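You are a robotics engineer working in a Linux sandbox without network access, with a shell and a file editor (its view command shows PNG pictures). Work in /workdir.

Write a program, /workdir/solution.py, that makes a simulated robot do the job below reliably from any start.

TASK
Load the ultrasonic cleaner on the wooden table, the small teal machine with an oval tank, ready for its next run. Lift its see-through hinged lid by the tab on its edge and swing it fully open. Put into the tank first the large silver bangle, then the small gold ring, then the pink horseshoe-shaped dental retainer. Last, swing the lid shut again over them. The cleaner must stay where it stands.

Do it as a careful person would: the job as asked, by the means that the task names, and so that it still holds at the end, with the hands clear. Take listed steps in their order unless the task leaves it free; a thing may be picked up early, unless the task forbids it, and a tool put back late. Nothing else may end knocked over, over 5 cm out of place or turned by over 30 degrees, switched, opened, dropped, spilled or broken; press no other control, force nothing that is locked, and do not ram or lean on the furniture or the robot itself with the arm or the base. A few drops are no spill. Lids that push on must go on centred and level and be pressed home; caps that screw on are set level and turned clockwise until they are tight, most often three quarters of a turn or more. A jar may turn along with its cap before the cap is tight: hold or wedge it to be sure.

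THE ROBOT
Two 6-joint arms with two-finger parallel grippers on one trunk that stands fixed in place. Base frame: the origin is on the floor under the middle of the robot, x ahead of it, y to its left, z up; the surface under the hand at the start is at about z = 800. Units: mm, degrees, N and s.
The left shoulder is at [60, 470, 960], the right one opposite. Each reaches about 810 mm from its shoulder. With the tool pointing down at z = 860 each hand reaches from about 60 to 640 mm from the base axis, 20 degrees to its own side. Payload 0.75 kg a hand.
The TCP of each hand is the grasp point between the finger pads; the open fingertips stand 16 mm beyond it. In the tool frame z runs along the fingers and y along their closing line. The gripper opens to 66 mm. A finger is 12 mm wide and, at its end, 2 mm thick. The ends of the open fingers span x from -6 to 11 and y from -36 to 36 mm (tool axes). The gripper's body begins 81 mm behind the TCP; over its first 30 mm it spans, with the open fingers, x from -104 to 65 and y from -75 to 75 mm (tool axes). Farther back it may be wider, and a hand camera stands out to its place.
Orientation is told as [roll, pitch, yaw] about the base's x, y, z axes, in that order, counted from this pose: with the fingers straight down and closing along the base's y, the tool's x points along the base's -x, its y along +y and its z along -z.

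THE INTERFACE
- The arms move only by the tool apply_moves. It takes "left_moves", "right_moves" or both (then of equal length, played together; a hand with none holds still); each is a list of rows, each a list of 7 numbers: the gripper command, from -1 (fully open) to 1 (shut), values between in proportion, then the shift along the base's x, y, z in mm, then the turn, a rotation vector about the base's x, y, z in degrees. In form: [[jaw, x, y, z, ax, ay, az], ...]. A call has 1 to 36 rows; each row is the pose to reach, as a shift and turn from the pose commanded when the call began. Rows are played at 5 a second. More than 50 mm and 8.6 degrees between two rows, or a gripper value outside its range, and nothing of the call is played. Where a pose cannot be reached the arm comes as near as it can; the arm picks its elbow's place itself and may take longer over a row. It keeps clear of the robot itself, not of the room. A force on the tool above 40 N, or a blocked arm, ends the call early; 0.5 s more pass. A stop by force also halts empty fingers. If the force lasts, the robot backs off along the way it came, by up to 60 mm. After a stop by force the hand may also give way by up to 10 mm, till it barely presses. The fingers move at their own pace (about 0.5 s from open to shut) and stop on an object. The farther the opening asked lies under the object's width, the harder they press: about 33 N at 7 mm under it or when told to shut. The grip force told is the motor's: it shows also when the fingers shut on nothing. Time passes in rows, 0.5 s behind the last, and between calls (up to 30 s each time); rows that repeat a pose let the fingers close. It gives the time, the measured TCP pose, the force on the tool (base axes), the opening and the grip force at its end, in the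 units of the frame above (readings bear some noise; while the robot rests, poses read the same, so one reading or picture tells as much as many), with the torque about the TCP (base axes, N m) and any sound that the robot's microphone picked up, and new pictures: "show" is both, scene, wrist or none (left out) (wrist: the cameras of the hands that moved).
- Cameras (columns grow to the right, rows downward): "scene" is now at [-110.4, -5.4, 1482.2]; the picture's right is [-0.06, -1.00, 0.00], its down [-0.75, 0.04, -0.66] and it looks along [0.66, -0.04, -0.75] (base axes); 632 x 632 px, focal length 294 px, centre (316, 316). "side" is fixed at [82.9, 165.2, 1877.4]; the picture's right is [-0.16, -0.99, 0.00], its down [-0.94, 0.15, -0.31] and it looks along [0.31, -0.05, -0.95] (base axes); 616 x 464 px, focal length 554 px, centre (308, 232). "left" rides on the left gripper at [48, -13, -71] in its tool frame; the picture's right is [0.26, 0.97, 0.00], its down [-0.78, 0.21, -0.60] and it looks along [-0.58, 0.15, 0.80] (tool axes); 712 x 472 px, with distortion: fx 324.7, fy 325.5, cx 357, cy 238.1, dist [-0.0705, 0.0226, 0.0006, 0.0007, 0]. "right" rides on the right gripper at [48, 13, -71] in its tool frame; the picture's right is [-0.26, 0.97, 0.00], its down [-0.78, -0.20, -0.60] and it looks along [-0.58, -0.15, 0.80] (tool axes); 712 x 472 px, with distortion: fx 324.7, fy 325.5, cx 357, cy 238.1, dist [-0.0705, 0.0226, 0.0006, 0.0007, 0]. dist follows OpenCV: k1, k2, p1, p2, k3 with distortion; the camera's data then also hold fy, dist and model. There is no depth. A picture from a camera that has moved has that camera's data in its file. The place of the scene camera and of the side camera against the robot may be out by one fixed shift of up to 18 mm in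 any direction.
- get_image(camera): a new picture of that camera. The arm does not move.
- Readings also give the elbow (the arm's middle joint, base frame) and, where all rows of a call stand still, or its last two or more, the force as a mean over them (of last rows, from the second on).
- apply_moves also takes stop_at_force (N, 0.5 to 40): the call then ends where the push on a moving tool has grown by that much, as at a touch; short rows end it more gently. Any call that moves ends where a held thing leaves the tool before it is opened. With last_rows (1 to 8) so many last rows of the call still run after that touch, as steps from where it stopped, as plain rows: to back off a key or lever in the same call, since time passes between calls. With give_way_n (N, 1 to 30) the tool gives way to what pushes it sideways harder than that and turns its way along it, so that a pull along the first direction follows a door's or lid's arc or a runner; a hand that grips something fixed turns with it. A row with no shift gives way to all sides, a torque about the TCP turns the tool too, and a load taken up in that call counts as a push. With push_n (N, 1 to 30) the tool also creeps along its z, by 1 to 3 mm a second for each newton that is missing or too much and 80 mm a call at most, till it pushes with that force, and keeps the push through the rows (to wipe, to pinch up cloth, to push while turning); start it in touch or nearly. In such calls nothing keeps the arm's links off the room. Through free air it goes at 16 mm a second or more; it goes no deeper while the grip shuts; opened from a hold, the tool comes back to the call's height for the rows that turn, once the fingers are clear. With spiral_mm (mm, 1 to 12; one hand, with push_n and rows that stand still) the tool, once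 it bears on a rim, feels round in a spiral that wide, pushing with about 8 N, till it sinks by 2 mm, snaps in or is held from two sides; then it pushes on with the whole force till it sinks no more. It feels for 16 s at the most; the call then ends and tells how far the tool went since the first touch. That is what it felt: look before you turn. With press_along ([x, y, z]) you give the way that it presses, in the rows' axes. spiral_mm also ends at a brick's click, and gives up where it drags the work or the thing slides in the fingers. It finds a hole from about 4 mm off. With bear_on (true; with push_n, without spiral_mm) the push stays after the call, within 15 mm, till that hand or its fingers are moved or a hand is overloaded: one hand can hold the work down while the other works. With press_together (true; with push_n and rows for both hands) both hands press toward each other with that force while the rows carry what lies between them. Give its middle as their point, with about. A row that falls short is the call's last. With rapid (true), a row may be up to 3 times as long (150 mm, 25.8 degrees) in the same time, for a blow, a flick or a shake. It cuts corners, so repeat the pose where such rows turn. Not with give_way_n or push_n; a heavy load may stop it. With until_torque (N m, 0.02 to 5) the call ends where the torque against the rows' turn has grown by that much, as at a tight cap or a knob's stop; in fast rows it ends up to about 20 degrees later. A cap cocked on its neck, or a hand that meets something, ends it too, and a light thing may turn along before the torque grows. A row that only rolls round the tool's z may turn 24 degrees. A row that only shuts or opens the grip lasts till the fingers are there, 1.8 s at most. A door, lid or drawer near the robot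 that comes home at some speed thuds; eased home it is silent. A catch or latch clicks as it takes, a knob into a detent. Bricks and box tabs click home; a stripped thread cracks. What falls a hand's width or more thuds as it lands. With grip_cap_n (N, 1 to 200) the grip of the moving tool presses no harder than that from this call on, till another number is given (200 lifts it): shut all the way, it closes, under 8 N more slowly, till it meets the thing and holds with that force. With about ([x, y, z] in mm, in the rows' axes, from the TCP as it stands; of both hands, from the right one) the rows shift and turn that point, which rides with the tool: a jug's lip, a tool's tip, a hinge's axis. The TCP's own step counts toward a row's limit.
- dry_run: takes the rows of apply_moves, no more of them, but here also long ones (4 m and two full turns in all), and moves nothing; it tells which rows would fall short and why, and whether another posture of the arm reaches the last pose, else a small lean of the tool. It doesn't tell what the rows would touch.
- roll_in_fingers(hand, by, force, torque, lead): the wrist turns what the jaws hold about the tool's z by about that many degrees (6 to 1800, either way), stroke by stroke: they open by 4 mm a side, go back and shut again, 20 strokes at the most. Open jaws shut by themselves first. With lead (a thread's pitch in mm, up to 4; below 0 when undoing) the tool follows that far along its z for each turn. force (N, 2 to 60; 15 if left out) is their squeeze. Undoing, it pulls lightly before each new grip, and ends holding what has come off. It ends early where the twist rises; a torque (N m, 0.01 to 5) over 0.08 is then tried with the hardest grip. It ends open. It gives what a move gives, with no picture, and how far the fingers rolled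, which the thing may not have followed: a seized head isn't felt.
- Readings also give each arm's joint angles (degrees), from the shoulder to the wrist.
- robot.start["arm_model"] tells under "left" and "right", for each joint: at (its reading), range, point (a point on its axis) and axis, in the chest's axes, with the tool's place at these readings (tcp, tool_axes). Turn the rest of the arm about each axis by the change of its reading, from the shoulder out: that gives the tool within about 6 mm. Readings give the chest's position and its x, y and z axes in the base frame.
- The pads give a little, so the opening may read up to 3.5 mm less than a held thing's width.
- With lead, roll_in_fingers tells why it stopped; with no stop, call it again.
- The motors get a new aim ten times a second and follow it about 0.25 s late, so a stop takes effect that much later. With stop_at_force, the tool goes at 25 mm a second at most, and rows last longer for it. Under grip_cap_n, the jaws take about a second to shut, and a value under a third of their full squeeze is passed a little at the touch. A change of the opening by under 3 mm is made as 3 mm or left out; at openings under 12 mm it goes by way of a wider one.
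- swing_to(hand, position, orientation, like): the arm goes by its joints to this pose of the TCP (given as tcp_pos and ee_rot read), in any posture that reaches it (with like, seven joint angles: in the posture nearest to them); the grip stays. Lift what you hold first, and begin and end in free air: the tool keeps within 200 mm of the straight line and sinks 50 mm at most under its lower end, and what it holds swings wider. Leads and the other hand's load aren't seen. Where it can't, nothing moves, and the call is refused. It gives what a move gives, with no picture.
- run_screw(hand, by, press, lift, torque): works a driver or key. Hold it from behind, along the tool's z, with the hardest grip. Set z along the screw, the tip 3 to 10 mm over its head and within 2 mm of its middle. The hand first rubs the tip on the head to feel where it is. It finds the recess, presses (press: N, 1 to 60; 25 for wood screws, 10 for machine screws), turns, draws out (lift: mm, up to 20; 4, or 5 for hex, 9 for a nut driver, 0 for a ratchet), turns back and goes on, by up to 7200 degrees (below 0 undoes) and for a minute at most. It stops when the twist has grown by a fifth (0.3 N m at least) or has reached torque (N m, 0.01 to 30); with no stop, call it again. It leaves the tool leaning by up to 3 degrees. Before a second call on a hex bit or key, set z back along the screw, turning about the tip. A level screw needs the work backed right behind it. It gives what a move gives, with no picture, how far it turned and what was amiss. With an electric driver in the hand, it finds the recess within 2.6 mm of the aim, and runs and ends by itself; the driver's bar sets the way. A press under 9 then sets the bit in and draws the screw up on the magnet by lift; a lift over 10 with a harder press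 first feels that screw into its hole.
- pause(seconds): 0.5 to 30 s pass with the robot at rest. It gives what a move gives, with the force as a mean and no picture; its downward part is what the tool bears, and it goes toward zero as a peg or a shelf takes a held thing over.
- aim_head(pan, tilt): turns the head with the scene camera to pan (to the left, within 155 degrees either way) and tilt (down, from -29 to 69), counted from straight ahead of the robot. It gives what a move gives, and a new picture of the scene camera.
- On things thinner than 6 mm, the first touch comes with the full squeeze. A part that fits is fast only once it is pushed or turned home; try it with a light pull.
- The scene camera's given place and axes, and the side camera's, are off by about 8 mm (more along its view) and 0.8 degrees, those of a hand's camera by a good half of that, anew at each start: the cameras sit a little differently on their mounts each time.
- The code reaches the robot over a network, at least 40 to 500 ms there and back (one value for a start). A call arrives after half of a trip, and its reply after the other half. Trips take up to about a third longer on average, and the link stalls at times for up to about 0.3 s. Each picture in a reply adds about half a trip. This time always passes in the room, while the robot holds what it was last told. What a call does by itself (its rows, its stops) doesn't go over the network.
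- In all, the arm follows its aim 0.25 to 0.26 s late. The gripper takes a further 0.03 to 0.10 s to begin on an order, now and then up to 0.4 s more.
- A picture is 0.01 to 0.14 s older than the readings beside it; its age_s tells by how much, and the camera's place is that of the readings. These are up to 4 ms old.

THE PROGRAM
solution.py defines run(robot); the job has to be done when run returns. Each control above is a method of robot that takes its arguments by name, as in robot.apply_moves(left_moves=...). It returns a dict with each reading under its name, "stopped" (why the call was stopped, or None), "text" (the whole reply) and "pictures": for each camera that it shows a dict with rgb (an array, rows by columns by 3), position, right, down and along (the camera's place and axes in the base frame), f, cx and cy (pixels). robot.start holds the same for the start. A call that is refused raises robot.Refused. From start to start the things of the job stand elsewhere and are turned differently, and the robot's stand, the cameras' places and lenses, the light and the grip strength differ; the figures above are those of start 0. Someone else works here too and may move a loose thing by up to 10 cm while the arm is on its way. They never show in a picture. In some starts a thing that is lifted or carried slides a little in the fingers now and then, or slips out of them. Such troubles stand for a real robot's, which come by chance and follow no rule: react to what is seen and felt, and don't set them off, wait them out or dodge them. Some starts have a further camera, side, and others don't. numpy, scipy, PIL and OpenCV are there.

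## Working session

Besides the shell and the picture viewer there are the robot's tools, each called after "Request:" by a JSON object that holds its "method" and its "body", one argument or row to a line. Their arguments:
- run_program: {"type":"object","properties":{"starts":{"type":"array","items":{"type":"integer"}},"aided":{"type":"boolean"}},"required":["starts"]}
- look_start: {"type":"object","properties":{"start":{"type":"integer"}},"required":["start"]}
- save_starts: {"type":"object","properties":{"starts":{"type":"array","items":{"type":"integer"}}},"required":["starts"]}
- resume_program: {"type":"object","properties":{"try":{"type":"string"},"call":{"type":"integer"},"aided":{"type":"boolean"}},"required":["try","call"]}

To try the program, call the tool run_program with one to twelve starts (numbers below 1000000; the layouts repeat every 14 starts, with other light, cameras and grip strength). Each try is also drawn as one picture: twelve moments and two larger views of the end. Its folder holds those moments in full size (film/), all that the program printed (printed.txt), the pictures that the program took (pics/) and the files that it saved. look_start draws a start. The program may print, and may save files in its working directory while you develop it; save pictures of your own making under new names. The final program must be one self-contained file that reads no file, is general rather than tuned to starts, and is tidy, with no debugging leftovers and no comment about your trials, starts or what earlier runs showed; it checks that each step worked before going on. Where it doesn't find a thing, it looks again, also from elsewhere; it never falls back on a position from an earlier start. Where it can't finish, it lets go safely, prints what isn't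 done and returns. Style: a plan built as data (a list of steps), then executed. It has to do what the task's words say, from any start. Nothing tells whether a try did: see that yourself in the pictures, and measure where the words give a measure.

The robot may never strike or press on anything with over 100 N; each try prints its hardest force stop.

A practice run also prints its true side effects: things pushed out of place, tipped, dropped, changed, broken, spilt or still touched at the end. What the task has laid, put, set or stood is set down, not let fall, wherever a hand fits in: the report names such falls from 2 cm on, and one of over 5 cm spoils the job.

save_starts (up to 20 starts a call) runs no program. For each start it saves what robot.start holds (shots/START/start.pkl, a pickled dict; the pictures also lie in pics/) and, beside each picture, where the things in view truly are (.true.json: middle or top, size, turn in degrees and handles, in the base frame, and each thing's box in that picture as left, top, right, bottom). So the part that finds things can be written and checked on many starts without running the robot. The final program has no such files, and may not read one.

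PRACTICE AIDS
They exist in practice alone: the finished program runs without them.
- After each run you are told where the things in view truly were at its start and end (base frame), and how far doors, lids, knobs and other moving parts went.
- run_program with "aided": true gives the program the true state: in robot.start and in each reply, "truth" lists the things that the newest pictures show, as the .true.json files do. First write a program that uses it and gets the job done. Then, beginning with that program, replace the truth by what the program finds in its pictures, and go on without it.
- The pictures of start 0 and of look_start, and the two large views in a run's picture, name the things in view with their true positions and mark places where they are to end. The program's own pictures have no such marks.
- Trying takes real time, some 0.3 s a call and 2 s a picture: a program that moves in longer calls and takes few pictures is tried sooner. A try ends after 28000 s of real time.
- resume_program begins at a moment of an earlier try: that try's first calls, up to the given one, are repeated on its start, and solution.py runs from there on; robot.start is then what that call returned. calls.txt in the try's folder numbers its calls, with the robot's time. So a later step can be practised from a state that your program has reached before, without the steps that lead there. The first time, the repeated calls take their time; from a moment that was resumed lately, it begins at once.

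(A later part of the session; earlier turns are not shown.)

Request:
{"method": "run_program", "body": {
  "starts": [34,116,102,137,112,153,125,129],
  "aided": true
}}

```text
start 34: the program ran to its end; ended at 541 s after 227 calls; force stops 0; side effects: none; picture: runs/052_start34/film.png
truly, at the start (base frame, mm): ultrasonic cleaner lid middle [496.0, 64.0, 915.0], turned to -0.0 degrees (shut 0.0, open 100.0); silver bangle middle [531.0, -194.0, 803.0], turned -53.0 degrees; ultrasonic cleaner middle [497.0, 51.0, 856.0], turned -1.0 degrees; gold ring middle [442.0, -73.0, 802.0], turned -171.0 degrees; dental retainer middle [573.0, 205.0, 805.0], turned -53.0 degrees; ultrasonic start button middle [540.0, -15.0, 861.0], slid to -0.0 (shut 0.0, open 4.0)
truly, at the end (base frame, mm): ultrasonic cleaner lid middle [498.0, 66.0, 915.0], turned to -0.0 degrees (shut 0.0, open 100.0); silver bangle middle [504.0, 85.0, 865.0], turned -55.0 degrees; ultrasonic cleaner middle [498.0, 53.0, 856.0], turned -1.0 degrees; gold ring middle [495.0, 80.0, 863.0], turned 177.0 degrees; dental retainer middle [492.0, 57.0, 871.0], turned -125.0 degrees
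truly, parts that move: ultrasonic cleaner lid turns from 0 (shut) to 100 (open) degrees: -0 at the start, -0 to 99.8 on the way, -0 at the end; ultrasonic start button slides from 0 (shut) to 4 (open) mm: -0 at the start, -0 to -0 on the way, -0 at the end

start 116: the program ran to its end; ended at 362 s after 157 calls; force stops 0; side effects: none; picture: runs/052_start116/film.png
truly, at the start (base frame, mm): ultrasonic cleaner lid middle [358.0, 85.0, 914.0], turned to -0.0 degrees (shut 0.0, open 100.0); silver bangle middle [333.0, -158.0, 803.0], turned -134.0 degrees; ultrasonic cleaner middle [369.0, 79.0, 855.0], turned 63.0 degrees; gold ring middle [548.0, -36.0, 802.0], turned -82.0 degrees; dental retainer middle [405.0, 299.0, 805.0], turned -29.0 degrees; ultrasonic cleaner plug middle [298.0, 222.0, 821.0], turned 0.0 degrees; ultrasonic cleaner cord middle [275.0, 145.0, 822.0]; ultrasonic start button middle [448.0, 90.0, 859.0], slid to -0.0 (shut 0.0, open 4.0)
truly, at the end (base frame, mm): ultrasonic cleaner lid middle [356.0, 84.0, 914.0], turned to -0.0 degrees (shut 0.0, open 100.0); silver bangle middle [340.0, 64.0, 863.0], turned -151.0 degrees; ultrasonic cleaner middle [367.0, 78.0, 855.0], turned 63.0 degrees; gold ring middle [348.0, 66.0, 862.0], turned -28.0 degrees; dental retainer middle [370.0, 111.0, 865.0], turned -45.0 degrees; ultrasonic cleaner plug middle [298.0, 222.0, 821.0], turned -1.0 degrees
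truly, parts that move: ultrasonic cleaner lid turns from 0 (shut) to 100 (open) degrees: -0 at the start, -0 to 100 on the way, -0 at the end; ultrasonic start button slides from 0 (shut) to 4 (open) mm: -0 at the start, -0 to -0 on the way, -0 at the end

start 102: the program ran to its end; ended at 375 s after 180 calls; force stops 0; side effects: none; picture: runs/052_start102/film.png
truly, at the start (base frame, mm): ultrasonic cleaner lid middle [358.0, 85.0, 914.0], turned to -0.0 degrees (shut 0.0, open 100.0); silver bangle middle [333.0, -158.0, 803.0], turned -134.0 degrees; ultrasonic cleaner middle [369.0, 79.0, 855.0], turned 63.0 degrees; gold ring middle [548.0, -36.0, 802.0], turned -82.0 degrees; dental retainer middle [405.0, 299.0, 805.0], turned -29.0 degrees; ultrasonic cleaner plug middle [298.0, 222.0, 821.0], turned 0.0 degrees; ultrasonic cleaner cord middle [275.0, 145.0, 822.0]; ultrasonic start button middle [448.0, 90.0, 859.0], slid to -0.0 (shut 0.0, open 4.0)
truly, at the end (base frame, mm): ultrasonic cleaner lid middle [359.0, 86.0, 914.0], turned to -0.0 degrees (shut 0.0, open 100.0); silver bangle middle [340.0, 65.0, 863.0], turned -144.0 degrees; ultrasonic cleaner middle [370.0, 80.0, 855.0], turned 61.0 degrees; gold ring middle [347.0, 64.0, 862.0], turned -26.0 degrees; dental retainer middle [368.0, 113.0, 865.0], turned -33.0 degrees; ultrasonic cleaner plug middle [298.0, 223.0, 821.0], turned 1.0 degrees
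truly, parts that move: ultrasonic cleaner lid turns from 0 (shut) to 100 (open) degrees: -0 at the start, -0 to 100 on the way, -0 at the end; ultrasonic start button slides from 0 (shut) to 4 (open) mm: -0 at the start, -0 to -0 on the way, -0 at the end

start 137: the program ran to its end; ended at 440 s after 186 calls; force stops 1, the hardest at 40 N; side effects: none; picture: runs/052_start137/film.png
truly, at the start (base frame, mm): ultrasonic cleaner lid middle [456.0, 55.0, 914.0], turned to -0.0 degrees (shut 0.0, open 100.0); silver bangle middle [381.0, -204.0, 803.0], turned -177.0 degrees; ultrasonic cleaner middle [468.0, 50.0, 855.0], turned 67.0 degrees; gold ring middle [456.0, -184.0, 802.0], turned 84.0 degrees; dental retainer middle [500.0, 223.0, 805.0], turned 72.0 degrees; ultrasonic cleaner cord middle [368.0, 111.0, 822.0]; ultrasonic cleaner plug middle [392.0, 189.0, 821.0], turned 0.0 degrees; ultrasonic start button middle [545.0, 66.0, 859.0], slid to -0.0 (shut 0.0, open 4.0)
truly, at the end (base frame, mm): ultrasonic cleaner lid middle [455.0, 55.0, 914.0], turned to -0.0 degrees (shut 0.0, open 100.0); silver bangle middle [443.0, 41.0, 863.0], turned 154.0 degrees; ultrasonic cleaner middle [467.0, 50.0, 855.0], turned 66.0 degrees; gold ring middle [441.0, 37.0, 862.0], turned 116.0 degrees; dental retainer middle [475.0, 88.0, 865.0], turned 145.0 degrees; ultrasonic cleaner plug middle [391.0, 189.0, 821.0], turned 0.0 degrees
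truly, parts that move: ultrasonic cleaner lid turns from 0 (shut) to 100 (open) degrees: -0 at the start, -0 to 100 on the way, -0 at the end; ultrasonic start button slides from 0 (shut) to 4 (open) mm: -0 at the start, -0 to -0 on the way, -0 at the end
   STOP stopped in row 10 (right hand): the force on the tool passed its limit at 40 N (the readings are from after the stop); the
Trouble: the right arm was stopped on its way

start 112: the program ran to its end; ended at 415 s after 169 calls; force stops 0; side effects: none; picture: runs/052_start112/film.png
truly, at the start (base frame, mm): ultrasonic cleaner lid middle [425.0, -16.0, 915.0], turned to -0.0 degrees (shut 0.0, open 100.0); silver bangle middle [385.0, -262.0, 803.0], turned 166.0 degrees; ultrasonic cleaner middle [417.0, -25.0, 856.0], turned -42.0 degrees; gold ring middle [564.0, -267.0, 802.0], turned 71.0 degrees; dental retainer middle [491.0, 175.0, 805.0], turned 33.0 degrees; ultrasonic start button middle [407.0, -103.0, 859.0], slid to -0.0 (shut 0.0, open 4.0); ultrasonic cleaner cord middle [572.0, -70.0, 806.0]
truly, at the end (base frame, mm): ultrasonic cleaner lid middle [426.0, -17.0, 915.0], turned to 0.0 degrees (shut 0.0, open 100.0); silver bangle middle [453.0, -32.0, 864.0], turned -105.0 degrees; ultrasonic cleaner middle [417.0, -26.0, 856.0], turned -43.0 degrees; gold ring middle [449.0, -36.0, 863.0], turned 35.0 degrees; dental retainer middle [396.0, 6.0, 866.0], turned 144.0 degrees
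truly, parts that move: ultrasonic cleaner lid turns from 0 (shut) to 100 (open) degrees: -0 at the start, -0 to 100 on the way, 0 at the end; ultrasonic start button slides from 0 (shut) to 4 (open) mm: -0 at the start, -0 to -0 on the way, -0 at the end

start 153: the program ran to its end; ended at 408 s after 174 calls; force stops 0; side effects: none; picture: runs/052_start153/film.png
truly, at the start (base frame, mm): ultrasonic cleaner lid middle [396.0, 44.0, 915.0], turned to -0.0 degrees (shut 0.0, open 100.0); silver bangle middle [365.0, -262.0, 803.0], turned -19.0 degrees; ultrasonic cleaner middle [397.0, 32.0, 856.0], turned 3.0 degrees; gold ring middle [477.0, -269.0, 802.0], turned 52.0 degrees; dental retainer middle [620.0, 234.0, 805.0], turned 30.0 degrees; ultrasonic start button middle [446.0, -30.0, 859.0], slid to -0.0 (shut 0.0, open 4.0); ultrasonic cleaner plug middle [473.0, 178.0, 821.0], turned 1.0 degrees; ultrasonic cleaner cord middle [475.0, 95.0, 812.0]
truly, at the end (base frame, mm): ultrasonic cleaner lid middle [397.0, 46.0, 915.0], turned to -0.0 degrees (shut 0.0, open 100.0); silver bangle middle [420.0, 55.0, 865.0], turned 53.0 degrees; ultrasonic cleaner middle [398.0, 34.0, 856.0], turned 3.0 degrees; gold ring middle [413.0, 54.0, 863.0], turned 56.0 degrees; dental retainer middle [372.0, 52.0, 866.0], turned 94.0 degrees
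truly, parts that move: ultrasonic cleaner lid turns from 0 (shut) to 100 (open) degrees: -0 at the start, -0 to 100 on the way, -0 at the end; ultrasonic start button slides from 0 (shut) to 4 (open) mm: -0 at the start, -0 to -0 on the way, -0 at the end

start 125: the program ran to its end; ended at 415 s after 170 calls; force stops 0; side effects: none; picture: runs/052_start125/film.png
truly, at the start (base frame, mm): ultrasonic cleaner lid middle [396.0, 44.0, 915.0], turned to -0.0 degrees (shut 0.0, open 100.0); silver bangle middle [365.0, -262.0, 803.0], turned -19.0 degrees; ultrasonic cleaner middle [397.0, 32.0, 856.0], turned 3.0 degrees; gold ring middle [477.0, -269.0, 802.0], turned 52.0 degrees; dental retainer middle [620.0, 234.0, 805.0], turned 30.0 degrees; ultrasonic start button middle [446.0, -30.0, 859.0], slid to -0.0 (shut 0.0, open 4.0); ultrasonic cleaner plug middle [473.0, 178.0, 821.0], turned 1.0 degrees; ultrasonic cleaner cord middle [475.0, 95.0, 812.0]
truly, at the end (base frame, mm): ultrasonic cleaner lid middle [396.0, 45.0, 915.0], turned to -0.0 degrees (shut 0.0, open 100.0); silver bangle middle [423.0, 55.0, 865.0], turned 71.0 degrees; ultrasonic cleaner middle [397.0, 32.0, 856.0], turned 3.0 degrees; gold ring middle [432.0, 54.0, 863.0], turned -140.0 degrees; dental retainer middle [371.0, 40.0, 866.0], turned 98.0 degrees
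truly, parts that move: ultrasonic cleaner lid turns from 0 (shut) to 100 (open) degrees: -0 at the start, -0 to 100 on the way, -0 at the end; ultrasonic start button slides from 0 (shut) to 4 (open) mm: -0 at the start, -0 to -0 on the way, -0 at the end

start 129: the program ran to its end; ended at 407 s after 172 calls; force stops 0; side effects: none; picture: runs/052_start129/film.png
truly, at the start (base frame, mm): ultrasonic cleaner lid middle [508.0, 1.0, 914.0], turned to -0.0 degrees (shut 0.0, open 100.0); silver bangle middle [302.0, -181.0, 803.0], turned -11.0 degrees; ultrasonic cleaner middle [501.0, 12.0, 855.0], turned -147.0 degrees; gold ring middle [431.0, -200.0, 802.0], turned -127.0 degrees; dental retainer middle [314.0, 211.0, 805.0], turned 135.0 degrees; ultrasonic start button middle [428.0, 42.0, 859.0], slid to -0.0 (shut 0.0, open 4.0)
truly, at the end (base frame, mm): ultrasonic cleaner lid middle [509.0, 1.0, 914.0], turned to -0.0 degrees (shut 0.0, open 100.0); silver bangle middle [487.0, -11.0, 863.0], turned 48.0 degrees; ultrasonic cleaner middle [502.0, 12.0, 855.0], turned -146.0 degrees; gold ring middle [483.0, -16.0, 862.0], turned -126.0 degrees; dental retainer middle [551.0, 9.0, 865.0], turned -153.0 degrees
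truly, parts that move: ultrasonic cleaner lid turns from 0 (shut) to 100 (open) degrees: -0 at the start, -0 to 98 on the way, -0 at the end; ultrasonic start button slides from 0 (shut) to 4 (open) mm: -0 at the start, -0 to -0 on the way, -0 at the end
```

```bash
cd /workdir; cat runs/052_start34/trace.txt | grep -v "step el" | cut -c1-200 | sed -n 40,200p
```

```text
  #15 find silver bangle reach 60 score 0.52 at [ 532.5 -195.1  800. ] yaw 0 ('err', array([ 1.5, -1.1]))
  touched -2.0 [-0.7 -0.2 -1.9] heights [238.2   4.2   1.1  -0.4  -2.   -2.2] fz [ 3.7  6.6  5.   4.8  8.2 14. ] f [ 3.7  1.5 14. ]
  #16 find silver bangle reach 60 score 0.45 at [ 534.6 -195.1  800. ] yaw 0 ('err', array([ 3.6, -1.1]))
  grip 6.8 [0.6, 1.2, -0.1] 26.2
t=245 set [ 9.2 27.5 71.4] width 6.8
  #17 near right share 0.81 n 185 clear 110 lid 100.6 [-0.7  2.3  1.1] [-0.1 -0.6 -0.7] (99.4, [497.0, 51.0, 856.0], -2.0, 1)
  #18 near right share 0.69 n 117 clear 100 lid 100.0 [-0.5  0.3  0.5] [-0.3 -0.3 -0.8] (99.4, [497.0, 51.0, 856.0], -2.0, 1)
  release width 6.5
  lowered [ 0.3 -0.6 -0.7]
  #19 near right share 0.76 n 219 clear 111 lid 98.7 [0.3 0.3 0. ] [-0.4 -0.2 -0.3] (99.3, [497.0, 51.0, 856.0], -2.0, 1)
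  #19 find silver bangle reach 95 score 0.57 at [507.7  77.5 861.1] yaw -3 ('err', array([ 0.7, -4.5]))
Done: put the silver bangle into the tank
  #20 find gold ring reach 200 score 0.92 at [446.1 -75.2 800. ] yaw 0 ('err', array([ 4.1, -2.2]))
t=271 pick gold ring right tilt 26 cost 23 + 60 dark 69
  #21 find gold ring reach 130 score 0.87 at [446.  -75.3 800. ] yaw 0 ('err', array([ 4. , -2.3]))
  #22 find gold ring reach 60 score 0.80 at [445.  -76.3 800. ] yaw 0 ('err', array([ 3. , -3.3]))
  touched 0.7 [-0.   2.2  0.8] heights [ 3.9  1.8  0.5 -0.2 -0.3] fz [ 5.1  6.1  4.7  6.3 12.8] f [-2.6 -4.9 12.8]
  #23 find gold ring reach 60 score 0.56 at [446.9 -77.9 800. ] yaw 0 ('err', array([ 4.9, -4.9]))
  grip 3.2 [-8.3, -6.2, -0.1] 20.8
t=299 set [-3.1 27.4 65.3] width 3.2
  #24 near right share 0.87 n 112 clear 100 lid 99.7 [-0.2 -0.3 -0.5] [0.4 0.3 0.5] (99.3, [497.0, 51.0, 856.0], -2.0, 1)
  #25 near right share 0.71 n 117 clear 100 lid 99.7 [-0.5 -0.6  0.7] [-0.3  0.4  0.6] (99.3, [497.0, 51.0, 856.0], -2.0, 1)
  release width 3.2
  lowered [ 1.9 -1.2 -2.8]
  #26 near right share 0.78 n 193 clear 111 lid 101.2 [ 1.1 -0.2 -0.3] [0.3 0.5 1. ] (99.3, [497.0, 51.0, 856.0], -2.0, 1)
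  #26 find gold ring reach 95 score 0.75 at [498.7  78.  860.7] yaw -3 ('err', array([ 4.7, -1. ]))
Done: put the gold ring into the tank
  #27 find dental retainer reach 200 score 0.57 at [564.3 193.6 800. ] yaw -52 ('err', array([ 3.3, -2.4]))
t=335 pick dental retainer left tilt 12 cost 24 + 66 dark 355
  #28 find dental retainer reach 130 score 0.66 at [565.  193.6 800. ] yaw -54 ('err', array([ 4. , -2.4]))
  #29 find dental retainer reach 60 score 0.56 at [567.7 192.5 800. ] yaw -42 ('err', array([ 6.7, -3.5]))
  touched 2.7 [-0.1  0.7  2.7] heights [5.1 2.8 2.7 2.6] fz [ 5.5  4.9  7.5 11.5] f [ 2.2 -1.9 11.5]
  #30 find dental retainer reach 60 score 0.59 at [569.1 193.1 800. ] yaw -47 ('err', array([ 8. , -2.9]))
  touched 2.6 [ 2.5 -0.6  2.1] heights [4.9 3.2 2.7 2.6] fz [ 4.6  2.8  3.1 12.8] f [13.8 -5.6 12.8]
  #31 find dental retainer reach 60 score 0.57 at [567. 193. 800.] yaw -50 ('err', array([ 6., -3.]))
  grip 10.6 [6.0, -1.6, -0.5] 18.1
t=371 set [-4.6  2.3 72.8] width 10.6
  #32 near left share 0.85 n 89 clear 000 lid 99.9 [-0.9 -1.9 -2.4] [-0.6  2.  -0.7] (99.3, [497.0, 51.0, 856.0], -2.0, 1)
  #33 near left share 0.82 n 127 clear 100 lid 99.9 [-1.7 -0.2 -3.5] [-0.   1.3 -0.4] (99.3, [497.0, 51.0, 856.0], -2.0, 1)
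  release width 10.6
  lowered [-1.9 -0.4 -3.2]
  #34 near left share 0.82 n 104 clear 110 lid 98.8 [1.4 0.3 1.6] [ 0.6 -0.3  0.6] (99.6, [497.0, 51.0, 856.0], -2.0, 1)
  #34 find dental retainer reach 95 score 0.35 at [482.1  64.4 859.6] yaw -127 ('err', array([ 4.2, -0.4]))
  #35 near left share 0.80 n 245 clear 110 lid 100.8 [2.4 1.1 3.5] [-0.2 -0.8 -0.3] (99.6, [497.0, 51.0, 856.0], -2.0, 1)
  #35 find dental retainer reach 95 score 0.36 at [507.2  81.8 860.1] yaw -61 ('err', array([29.3, 17. ]))
  #36 near left share 0.75 n 326 clear 110 lid 100.2 [0.2 1.9 0. ] [-0.2  0.4  0.5] (99.6, [497.0, 51.0, 856.0], -2.0, 1)
  #36 find dental retainer reach 95 score 0.56 at [479.   64.2 859.5] yaw -130 ('err', array([ 1.1, -0.6]))
Done: put the dental retainer into the tank
t=422 stroke left 100->35 [-54.8 -45.7   0.5  -0.1] cost 15
  #37 near left share 0.60 n 183 clear 010 lid 100.5 [ 0.2 -2.4  2.1] [-0.1 -0.9  0.2] (99.6, [497.0, 51.0, 856.0], -2.0, 1)
  #38 near left share 0.50 n 146 clear 000 lid 98.0 [-0.2  1.6  0.4] [-1.2 -0.5 -0.3] (99.6, [497.0, 51.0, 856.0], -2.0, 1)
  grip 31.7 [-12.2, 5.0, 0.2] 19.6
  pinched [-1.   1.3  0.1]
  carried to 35.6 width 31.5 pinch [  1.  -54.3 113.2] miss [ 0.5  0.5 -0.4]
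  #39 near left share 0.81 n 290 clear 111 lid 35.4 [ 0.1  0.2 -0.8] [-0.1  0.1  0.3] (36.1, [497.0, 52.0, 856.0], -2.0, 1)
  inspected: lid 35.5 +- 0.5 [503.8  49.5 799.8] -2.5
t=465 stroke right 36->0 [49.2 50.1 -0.3 -0.1] cost 13
  #40 near right share 0.68 n 325 clear 110 lid 37.1 [-0.5 -2.2  0.5] [ 1.3  0.7 -0.1] (36.1, [497.0, 52.0, 856.0], -2.0, 1)
  #41 near right share 0.69 n 352 clear 110 lid 36.4 [-0.3 -0.4  0.1] [0.5 0.1 0. ] (36.1, [497.0, 52.0, 856.0], -2.0, 1)
  grip 31.5 [-0.5, -2.2, 3.1] 19.2
  pinched [-0.8  0.5  0.6]
  carried to 0.0 width 31.7 pinch [  0.8 -53.5 113.7] miss [-1.   0.3  0.9]
  #42 near right share 0.83 n 335 clear 110 lid 0.2 [ 2.8  1.7 -1.4] [-0.1  0.1  0.9] (-0.0, [498.0, 53.0, 856.0], -1.0, 1)
  #42 ANYHOW right share 0.83 n 335 clear 110 lid 0.2 [ 2.8  1.7 -1.4] [-0.1  0.1  0.9] (-0.0, [498.0, 53.0, 856.0], -1.0, 1)
  #43 near right share 0.89 n 372 clear 111 lid 0.0 [-1.5  1.1  0.6] [-0.2 -0.3  0.4] (-0.0, [498.0, 53.0, 856.0], -1.0, 1)
  inspected: lid 0.2 +- 0.5 [505.4  50.  799.9] -1.6
Done: swing the lid shut
Done: take the hands clear
t=541
```

```bash
cd /workdir && grep -n -B12 -A40 "STOP" runs/052_start137/trace.txt | cut -c1-700
```

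```text
54-  #15 find silver bangle reach 95 score 0.68 at [442.6  34.8 858.2] yaw 66 ('err', array([ 0.6, -5.2]))
55-Done: put the silver bangle into the tank
56-  #16 find gold ring reach 200 score 0.79 at [ 455.4 -187.1  800. ] yaw 0 ('err', array([-0.6, -3.1]))
57-t=213 pick gold ring right tilt 26 cost 15 + 62 dark 9
58-  #17 find gold ring reach 130 score 0.93 at [ 456.3 -189.2  800. ] yaw 0 ('err', array([ 0.3, -5.2]))
59-  #18 find gold ring reach 60 score 0.70 at [ 459.3 -188.3  800. ] yaw 0 ('err', array([ 3.3, -4.3]))
60-  touched -0.5 [-0.5 -1.3 -0.8] heights [ 3.7  1.6 -0.5 -0.7 -0.8] fz [ 3.8  2.8  7.8 12.7 16.3] f [-14.4 -11.5  16.3]
61-  #19 find gold ring reach 60 score 0.42 at [ 459.  -187.2  800. ] yaw 0 ('err', array([ 3. , -3.2]))
62-  grip 3.8 [2.8, 3.5, 0.2] 20.3
63-t=243 set [-24.2   7.4  66.2] width 3.8
64-  #20 near right share 0.90 n 145 clear 100 lid 99.7 [0.9 2.3 1.9] [-0.1  0.3 -0.1] (99.2, [466.0, 49.0, 855.0], 67.0, 0)
65-  #21 near right share 0.87 n 144 clear 100 lid 99.7 [-0.1 -0.5 -0.9] [ 0.7 -1.1 -0.6] (99.2, [466.0, 49.0, 855.0], 67.0, 0)
66:   STOP stopped in row 10 (right hand): the force on the tool passed its limit at 40 N (the readings are from after the stop); the commanded pose is now the measured one time_s: 259.5 left_tcp_pos: [296.7, 451.4, 1168.6] left_ee_rot: [-5.8, -1.9, -0.5] left_wrist_force: [0.6, 1.0, -1.2] left_ft_torque: [-0.02, -0.06, 0.02] left_grip_width: 65.9 left_gripper_force: 0.0 left_joint angles: [-0.4, -20.7, 0.0, 90.1, 6.1, 108.8, 1.1] left_elbow: [10.0, 469.8, 1262.1] right_tcp_pos: [445.9, 41.2, 931.3] right_ee_rot: [-21.5, 5.7, 159.8] right_wrist_force: [14.5, 18.0, 8.1] right_ft_torque: [0.28, 0.28, 0.44] right_grip_width: 3.8 right_gripper_force: 19.7 right_joint angles: [52.6, 48.8, 0.0, 40
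67-   path [[  52.2   45.7   43.6   -0.8   73.  -106.1]
68- [  52.2   46.4   43.5   -0.8   72.4 -106.1]
69- [  52.2   47.1   43.4   -0.7   71.8 -106.1]
70- [  52.2   47.8   43.2   -0.7   71.3 -106.1]
71- [  52.2   48.6   43.    -0.7   70.8 -106.1]
72- [  52.2   49.4   42.7   -0.7   70.3 -106.2]
73- [  52.1   50.2   42.3   -0.6   69.8 -106.2]
74- [  52.1   51.1   41.9   -0.6   69.3 -106.2]
75- [  52.1   51.9   41.5   -0.6   68.9 -106.2]
76- [  52.1   52.5   41.2   -0.6   68.7 -106.2]
77- [  52.1   52.8   41.    -0.6   68.6 -106.2]] 
78-   now [  52.3   49.1   39.9    0.6   69.6 -108.4]
79-Trouble: the right arm was stopped on its way
80-  #22 near right share 0.71 n 215 clear 110 lid 99.2 [-2.1 -0.7 -0.3] [-0.4  0.2 -1.7] (98.8, [466.0, 49.0, 855.0], 67.0, 0)
81-  inspected: lid 99.7 +- 0.3 [467.4  44.7 798. ] 65.6
82-t=270 set [-19.5  14.8  65.9] width 3.8
83-  #23 near right share 0.90 n 212 clear 110 lid 97.8 [-0.   0.9  0.7] [-0.5  0.  -0.1] (98.8, [466.0, 49.0, 855.0], 67.0, 0)
84-  #24 near right share 0.95 n 222 clear 110 lid 97.7 [-0.  -0.1  0.7] [-0.4  0.1 -0.1] (98.8, [466.0, 49.0, 855.0], 67.0, 0)
85-  release width 3.8
86-  lowered [ 0.8  0.8 -0.6]
87-  #25 near right share 0.88 n 204 clear 110 lid 98.2 [-0.3  0.5 -0.2] [-0.4 -0.1 -0. ] (98.8, [466.0, 49.0, 855.0], 67.0, 0)
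88-  #25 find gold ring reach 95 score 0.82 at [442.9  31.2 858.6] yaw 66 ('err', array([ 2.9, -5.8]))
89-Done: put the gold ring into the tank
90-  #26 find dental retainer reach 200 score 0.61 at [519.6 214.5 800. ] yaw 71 ('err', array([ 5.3, -3.9]))
91-t=314 pick dental retainer left tilt 2 cost 15 + 53 dark 187
92-  #27 find dental retainer reach 130 score 0.75 at [520.7 213.4 800. ] yaw 69 ('err', array([ 6.5, -5. ]))
93-  #28 find dental retainer reach 60 score 0.77 at [520.9 213.4 800. ] yaw 70 ('err', array([ 6.7, -4.9]))
94-  touched -0.7 [-1.8 -0.4 -0.6] heights [ 5.5  1.5 -0.6 -0.6 -0.7] fz [ 5.9  5.4 10.3 11.8 17.2] f [ 7.8 -0.6 17.2]
95-  #29 find dental retainer reach 60 score 0.80 at [520.6 213.6 800. ] yaw 71 ('err', array([ 6.3, -4.7]))
96-  grip 10.0 [-4.5, 2.2, 0.0] 19.0
97-t=342 set [36.2 14.  72.7] width 10.0
98-  #30 near left share 0.68 n 145 clear 110 lid 99.4 [ 5.5  0.1 -0.3] [0.6 0.3 0.4] (98.8, [466.0, 49.0, 855.0], 67.0, 0)
99-  #31 near left share 0.91 n 125 clear 100 lid 99.5 [-1.8  1.   1.2] [-0.4  0.3 -1. ] (98.8, [466.0, 49.0, 855.0], 67.0, 0)
100-  release width 10.0
101-  lowered [0.1 0.4 1.5]
102-  #32 near left share 0.80 n 176 clear 110 lid 98.7 [ 0.8 -0.7 -0.9] [0.2 0.1 0.6] (98.8, [466.0, 49.0, 855.0], 67.0, 0)
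103-  #32 find dental retainer reach 95 score 0.61 at [486.5  95.7 858.2] yaw 143 ('err', array([ 3.2, -4.7]))
104-Done: put the dental retainer into the tank
105-t=364 stroke left 99->0 [-69.8 -24.9   0.    1.7] cost 45
106-  #33 near left share 0.77 n 246 clear 010 lid 95.7 [-2.9  2.   1.7] [-2.2 -0.4 -0.6] (98.8, [466.0, 49.0, 855.0], 67.0, 0)
```

View /workdir/runs/052_start34/film.png

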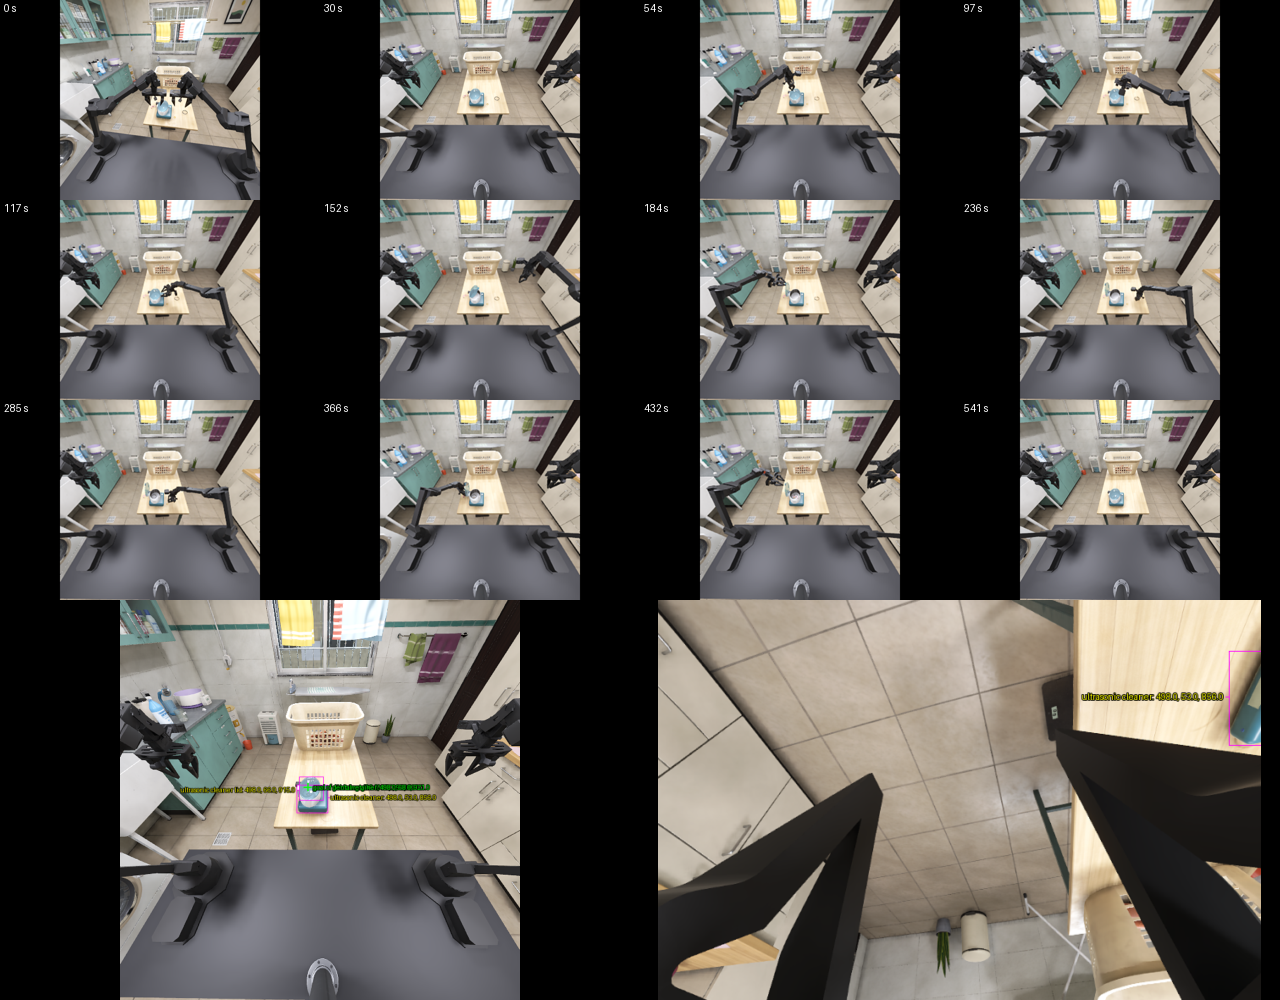

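```bash
cd /workdir && ls dev; for f in dev/t_plan*.py dev/t_pick*.py; do echo "== $f"; cat $f; done 2>/dev/null | head -80
```

```text
ba.py
base.py
cmp.py
dbg.py
e1.py
e10.py
e2.py
e3.py
e4.py
e5.py
e6.py
e7.py
e8.py
e9.py
fba.py
hooks.py
kin.py
lagfit.py
lagshow.py
lidsum.py
light.py
load.py
ovl.py
showlog.py
sub.py
t_crop.py
t_det.py
t_det2.py
t_fp.py
t_held.py
t_lid.py
t_one.py
t_pick.py
t_plan.py
t_scene.py
t_search.py
t_tab.py
t_tank.py
t_tint.py
vis0.py
== dev/t_plan.py
exec(open('dev/load.py').read())
class R: pass
for s in map(int,sys.argv[1:]):
    r=R();r.start=pickle.load(open(f'shots/{s}/start.pkl','rb'));th=json.load(open(glob.glob(f'shots/{s}/pics/000_s*.true.json')[-1]))['things']
    for f in glob.glob(f'shots/{s}/pics/*.true.json'): th=th+json.load(open(f))['things']
    w=Worker(r);sc=w.scene;C=truth_pose(th);sc.set_cleaner(C[:3,3],heading(C[:3,0]))
    t=time.time();print('==',s)
    for goal in (100.,0.):
        while sc.lid!=goal:
            k=plan_stroke(sc,goal,w.random);q=k.arm.inverse(sc.cleaner@k.poses(np.linspace(k.start,k.end,6)))
            print('  stroke',k.arm.side,k.start,k.end,np.r_[k.first,k.pitch(k.end),k.flip,k.roll],'cost %.0f'%Stroke(k.arm,k.start,k.end,[k.first,k.rate,k.flip,k.roll]).cost(sc)[0],'elbow %.0f room %.0f'%(q[:,2].min(),k.arm.room(q).min()),'%.1fs'%(time.time()-t))
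            sc.lid=float(k.end)
== dev/t_pick.py
exec(open('dev/load.py').read())
class R: pass
for s in map(int,sys.argv[1:]):
    r=R();r.start=pickle.load(open(f'shots/{s}/start.pkl','rb'));th=[]
    for k in (s,s+14):
      for f in glob.glob(f'shots/{k}/pics/*.true.json'): th=json.load(open(f))['things']+th
    w=Worker(r);sc=w.scene;C=truth_pose(th);sc.set_cleaner(C[:3,3],heading(C[:3,0]));sc.lid=100
    t=time.time();print('==',s)
    for g in THINGS: sc.lying[g]=truth_thing(th,g)
    for g in THINGS:
        out=''
        for rep in range(3):
            arm,grasp,style=plan_pick(sc,g,w.random);arm.load,arm.held=g,inv(grasp)
            T=plan_set(sc,arm,style,w.random);arm.load=None
            out+=' | %s tilt %2.0f cost %3.0f+%3.0f fall %4.1f'%(arm.side[0],np.degrees(np.arccos(-grasp[2,2])),pick_cost(sc,arm,g,(sc.lying[g]@grasp)[None])[0],set_cost(sc,arm,g,inv(grasp),style[:,None])[0],apply(T@inv(grasp),g.underside)[:,2].mean()-60)
        print('  ',g.name[-6:],out);del sc.lying[g];sc.loaded[g]=T@inv(grasp)
    print('   time',round((time.time()-t)/9,1))
```

```bash
cd /workdir && for s in 116 102 112 153 125 129; do echo "== $s"; grep -E "pick|touched|grip|set |lowered|Trouble|reach 95|stroke|inspected" runs/052_start$s/trace.txt | cut -c1-150; done
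```

```text
== 116
  inspected: lid 0.0 +- 0.0 [375.2  83.1 800.2] 61.1
t=38 stroke left 0->100 [ -5.  -58.2  -0.2  -0. ] cost 11
  grip 31.6 [9.3, -11.3, 0.2] 19.2
  inspected: lid 100.0 +- 0.4 [376.   79.8 800. ] 62.4
  inspected: lid 100.0 +- 0.3 [373.3  78.8 801.1] 61.3
t=124 pick silver bangle right tilt 9 cost 4 + 34 dark 85
  touched 0.0 [0.3 0.2 0.1] heights [240.9   3.9   1.1  -0.1  -0.1  -0.2] fz [-2.1  4.9  5.2  7.9 14.  16.1] f [-0.9 -1.9 16.1]
  grip 6.1 [3.5, 3.3, 0.6] 27.9
t=154 set [-29.6  19.8  69. ] width 6.1
  lowered [-1.4 -2.1 -1.5]
  #15 find silver bangle reach 95 score 0.65 at [342.   61.1 859.8] yaw 61 ('err', array([ 1. , -2.9]))
t=186 pick gold ring right tilt 26 cost 15 + 30 dark 3
  touched 1.1 [ 0.2 -0.9  1.3] heights [4.1 1.2 1.1 0.8] fz [ 5.   5.3  7.1 12.2] f [ 7.9  5.2 12.2]
  grip 3.8 [-7.9, -7.2, -0.3] 20.0
t=216 set [-18.1  14.8  64.9] width 3.8
  lowered [ 0.4 -0.7 -0.2]
  #22 find gold ring reach 95 score 0.88 at [349.8  63.1 859.5] yaw 61 ('err', array([ 0.8, -2.9]))
t=257 pick dental retainer left tilt 1 cost 17 + 26 dark 453
  touched 1.2 [-1.4  0.2  1.2] heights [4.1 1.4 1.1 1.1] fz [ 5.9  5.2  9.8 17.2] f [-3.6  0.  17.2]
  grip 10.3 [2.5, -0.4, -0.2] 17.8
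t=282 set [29.  13.2 67.9] width 10.3
  lowered [ 0.2 -0.6 -0. ]
  #29 find dental retainer reach 95 score 0.69 at [360.5  96.4 859.6] yaw -48 ('err', array([ 1.1, -4. ]))
t=305 stroke left 100->0 [-61.9  -5.3  -0.   -0.7] cost 14
  grip 31.5 [-2.5, 0.4, 4.2] 19.1
  inspected: lid 0.0 +- 0.5 [368.1  76.6 799.4] 61.5
== 102
  inspected: lid 0.0 +- 0.0 [373.7  82.3 800.2] 61.7
t=23 stroke left 0->100 [ -5.4 -53.5  -0.7  -0.1] cost 11
  grip 31.6 [5.8, -7.6, 0.3] 19.6
  inspected: lid 100.0 +- 0.5 [375.3  79.1 800.2] 62.8
  inspected: lid 100.0 +- 0.3 [372.8  78.8 801.2] 60.8
t=113 pick silver bangle right tilt 8 cost 4 + 32 dark 123
  touched 0.5 [-0.8  2.2  0.3] heights [240.8   3.3   0.4   0.3   0.2] fz [-2.3  5.5  6.   9.2 12.3] f [-10.1 -10.6  12.3]
  grip 7.1 [1.2, 0.2, -0.4] 24.3
t=140 set [-29.8  20.   68.6] width 7.1
  lowered [ 0.8 -0.8  0.7]
  #15 find silver bangle reach 95 score 0.57 at [339.6  61.3 860. ] yaw 61 ('err', array([ 1.6, -2.7]))
t=170 pick gold ring right tilt 26 cost 22 + 34 dark 4
  touched 2.8 [ 2.9 -0.   1.7] heights [5.6 2.6 2.6 2.4] fz [4.9 5.  6.9 9.3] f [3.2 2.5 9.3]
  touched 2.5 [1.7 0.1 2. ] heights [2.5 2.4 2.3 2.2] fz [2.2 6.  7.2 8.8] f [-9.  -7.9  8.8]
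  grip 3.1 [1.1, 1.7, 0.1] 20.6
t=204 set [-22.   15.8  67. ] width 3.1
  lowered [-0.   1.3  2. ]
  #23 find gold ring reach 95 score 0.58 at [349.   59.9 860. ] yaw 61 ('err', array([ 4. , -3.1]))
t=239 pick dental retainer left tilt 2 cost 17 + 19 dark 572
  touched 2.1 [0.9 0.4 2.1] heights [3.7 2.4 2.3 2.2] fz [ 5.9  3.6 10.3 19.5] f [ 1.5 -2.8 19.5]
  grip 10.5 [2.4, -2.3, 0.4] 17.8
t=264 set [29.5 18.7 67.6] width 10.5
  lowered [ 0.8 -1.1  1.2]
  #30 find dental retainer reach 95 score 0.70 at [360.4  96.  860. ] yaw -33 ('err', array([ 3.1, -4.2]))
t=286 stroke left 100->0 [-56.7  -4.3   0.9  -0.2] cost 12
  grip 31.6 [-2.5, 7.1, 0.4] 19.2
  inspected: lid 9.7 +- 0.7 [373.7  76.4 800.3] 60.4
t=338 stroke left 10->0 [-14.8  -5.8  -0.    0.1] cost 1
  grip 31.6 [2.0, -0.4, -1.8] 19.7
  inspected: lid 0.0 +- 0.5 [373.6  75.8 800.3] 60.4
== 112
  inspected: lid 0.0 +- 0.0 [423.4 -21.4 800. ] -41.9
t=45 stroke right 0->100 [35.2 49.6  1.   0. ] cost 29
  grip 31.6 [-5.5, -6.4, 4.0] 19.6
  inspected: lid 100.0 +- 0.9 [422.1 -19.4 800. ] -41.8
t=102 pick silver bangle right tilt 4 cost 2 + 25 dark 304
  touched 0.4 [ 1.2 -1.4  0.5] heights [241.5   3.9   1.6   0.5   0.5] fz [ 2.8  5.1  4.1  8.8 16.6] f [-6.1 -3.9 16.6]
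  grip 6.8 [4.2, 4.1, -0.4] 25.2
t=132 set [30.9 22.  64.2] width 6.8
  lowered [-0.4  0.4 -0.2]
  #12 find silver bangle reach 95 score 0.65 at [457.4 -26.  859.9] yaw -42 ('err', array([4.4, 6. ]))
t=175 pick gold ring right tilt 26 cost 16 + 30 dark 42
  touched 1.7 [-0.9  0.7  1.4] heights [5.1 3.1 1.1 0.8 0.7] fz [ 3.8  4.2  7.6 10.9 16.2] f [-10.1  -1.7  16.2]
  grip 3.2 [5.9, 3.7, -1.2] 20.0
t=206 set [31.7 13.1 64.4] width 3.2
  lowered [-1.2  1.5  0.6]
  #19 find gold ring reach 95 score 0.87 at [454.9 -28.2 859.3] yaw -43 ('err', array([4.9, 7.8]))
  inspected: lid 100.0 +- 0.3 [418.3 -15.1 798.4] -42.2
t=264 pick dental retainer left tilt 0 cost 0 + 35 dark 20
  touched 0.8 [0.8 0.5 0.8] heights [4.8 4.4 1.  0.7 0.6] fz [ 3.5  2.7  9.7  8.2 16.9] f [ 4.  -1.4 16.9]
  grip 10.0 [0.9, -0.8, -0.7] 19.1
t=294 set [-38.7   7.5  67.4] width 10.0
  lowered [ 0.8 -0.6  1.3]
  #28 find dental retainer reach 95 score 0.67 at [410.4  27.7 859.2] yaw 146 ('err', array([5.6, 9.5]))
t=332 stroke right 100->0 [51.  35.4  1.  -0. ] cost 30
  grip 31.6 [-1.4, -3.6, 2.6] 19.6
  inspected: lid 0.0 +- 0.7 [423.6 -19.3 799.1] -42.3
== 153
  inspected: lid 0.0 +- 0.0 [398.3  31.2 800.1] 2.7
t=44 stroke left 0->100 [-20.6 -55.8   0.1   0. ] cost 24
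  grip 31.6 [-2.3, 1.7, 0.0] 19.3
  inspected: lid 100.0 +- 0.5 [397.1  33.3 800.2] 2.1
  inspected: lid 100.0 +- 0.3 [398.5  33.7 801.1] 2.8
t=130 pick silver bangle right tilt 10 cost 5 + 24 dark 243
  touched 0.8 [-2.4 -0.1  0.3] heights [241.3   3.9   1.9   0.8   0.7] fz [-0.3  6.4  3.5 11.1 18.5] f [ 2.3  0.3 18.5]
  grip 6.9 [-1.6, 0.0, -0.6] 24.3
t=158 set [23.3 20.8 65. ] width 6.9
  lowered [-1.3 -1.2 -1. ]
  #15 find silver bangle reach 95 score 0.73 at [421.1  54.2 861.1] yaw 3 ('err', array([ 1.1, -1.8]))
t=206 pick gold ring right tilt 26 cost 20 + 28 dark 16
  touched 1.5 [-1.1 -1.8  1.2] heights [4.4 3.1 1.5 1.3] fz [ 4.5  4.8  7.7 14.2] f [ 1.3 -1.4 14.2]
  grip 3.1 [2.0, 0.3, 0.5] 21.1
t=234 set [16.8 22.6 65.1] width 3.1
  lowered [ 0.3 -0.5  1.2]
  #22 find gold ring reach 95 score 0.89 at [414.6  53.2 860.8] yaw 3 ('err', array([ 1.6, -0.8]))
t=278 pick dental retainer left tilt 8 cost 14 + 47 dark 103
  touched 1.0 [-0.3 -1.   1. ] heights [6.7 4.1 2.2 0.8 0.9] fz [ 1.9  5.4  4.8 12.  10.3] f [ 7.4 -3.4 10.3]
  grip 10.5 [-15.3, 6.8, 0.1] 17.8
t=312 set [-27.2  21.6  67.4] width 10.5
  lowered [-2.6 -1.6 -2.5]
  #29 find dental retainer reach 95 score 0.65 at [389.3  54.  860.5] yaw 94 ('err', array([2.4, 1. ]))
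t=342 stroke left 100->0 [-36.4 -19.    0.7  -0. ] cost 27
  grip 31.6 [3.4, -5.7, 0.0] 19.8
  inspected: lid 0.0 +- 0.5 [399.7  32.3 800.2] 2.9
== 125
  inspected: lid 0.0 +- 0.0 [397.2  31.6 800.2] 3.0
t=47 stroke left 0->100 [-19.7 -56.5   0.1  -0.1] cost 24
  grip 31.6 [10.6, -13.8, 0.3] 19.3
  inspected: lid 100.0 +- 0.5 [397.7  32.3 800.2] 2.5
  inspected: lid 100.0 +- 0.3 [397.8  32.  800.8] 3.1
t=135 pick silver bangle right tilt 12 cost 6 + 29 dark 327
  touched 1.8 [-0.1  1.7  1.8] heights [240.3   3.6   1.2   1.1   0.7] fz [-1.   5.3  7.3 13.9 19.1] f [-1.5  1.6 19.1]
  grip 7.1 [-1.4, -0.2, 0.2] 24.8
t=166 set [25.9 22.  64.1] width 7.1
  lowered [-3.2  0.4 -1.5]
  #15 find silver bangle reach 95 score 0.77 at [424.9  53.5 860.1] yaw 3 ('err', array([ 0.9, -1.5]))
t=214 pick gold ring right tilt 26 cost 19 + 26 dark 8
  touched 0.4 [-0.8  0.5  0.1] heights [2.7 1.9 0.4 0.3] fz [ 3.7  3.5  8.1 10.7] f [-11.6  -6.9  10.7]
  grip 3.7 [-1.4, -1.3, 0.2] 20.3
t=242 set [36.1 22.1 65.1] width 3.7
  lowered [-0.4 -0.8 -1.6]
  #22 find gold ring reach 95 score 0.89 at [433.9  53.  860.2] yaw 3 ('err', array([ 1.9, -1. ]))
t=289 pick dental retainer left tilt 8 cost 15 + 47 dark 27
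  touched 1.1 [ 0.4 -1.2  1.1] heights [5.3 3.3 1.  0.9 1. ] fz [ 5.4  1.3  7.4 10.6  7.6] f [-18.9   7.7   7.6]
  grip 10.5 [16.4, -7.0, 0.2] 17.7
t=321 set [-27.3  13.3  72.9] width 10.5
  lowered [0.1 0.2 0.1]
  #29 find dental retainer reach 95 score 0.73 at [387.5  41.7 860. ] yaw 98 ('err', array([ 1.6, -0.4]))
t=351 stroke left 100->0 [-55.1 -21.1  -0.4   0.4] cost 26
  grip 31.6 [5.2, -0.7, 7.4] 18.9
  inspected: lid 0.0 +- 0.5 [397.3  32.5 800.1] 3.0
== 129
  inspected: lid 0.0 +- 0.0 [502.1  15.  799.5] -146.2
t=49 stroke left 0->100 [40.6 63.2 -0.3 -0.3] cost 41
  grip 31.7 [-11.1, 9.9, 1.2] 20.2
  inspected: lid 100.0 +- 0.8 [501.7  18.3 799.6] -145.6
  inspected: lid 99.1 +- 0.4 [498.6  13.1 798.5] -146.2
t=142 pick silver bangle right tilt 3 cost 2 + 60 dark 130
  touched -0.3 [ 0.8  0.7 -0.2] heights [240.7   4.1   1.6  -0.1  -0.2  -0.3] fz [-1.8  4.8  4.5  5.1 12.7 16.6] f [ -9.4 -10.2  16.6]
  grip 6.4 [1.1, 0.2, -0.2] 23.6
t=170 set [27.3 13.2 72. ] width 6.4
  lowered [ 2.  -1.  -0.1]
  #14 find silver bangle reach 95 score 0.56 at [484.5  -8.2 859.4] yaw -146 ('err', array([-2.5,  3.8]))
t=216 pick gold ring right tilt 26 cost 15 + 32 dark 140
  touched 0.6 [-0.9  1.2  0.2] heights [1.2 0.5 0.5 0.4] fz [ 4.   5.8  7.6 13.1] f [ 3.5  7.2 13.1]
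  grip 3.7 [8.1, 8.7, 0.9] 19.8
t=242 set [29.9 16.  66.4] width 3.5
  lowered [ 1.7  0.  -1.5]
  #21 find gold ring reach 95 score 0.90 at [482.4 -11.7 859.8] yaw -146 ('err', array([-0.6,  5.3]))
t=291 pick dental retainer left tilt 14 cost 12 + 45 dark 219
  touched 0.8 [-0.8  0.8  1. ] heights [4.3 0.7 0.7 0.6] fz [ 5.7 10.4 14.6 23.7] f [-14.6  14.5  23.7]
  grip 10.6 [-1.0, 0.9, -0.2] 17.6
t=318 set [-40.1  27.4  71.3] width 10.3
  lowered [-1.1  1.9 -0.8]
  #28 find dental retainer reach 95 score 0.56 at [547.1  24.3 860.3] yaw -148 ('err', array([1.9, 2.9]))
t=342 stroke left 99->0 [63.2 40.9 -0.   0. ] cost 44
  grip 31.7 [15.2, -14.1, 0.1] 20.3
  inspected: lid 0.6 +- 0.7 [506.1  13.2 800.1] -145.9
```

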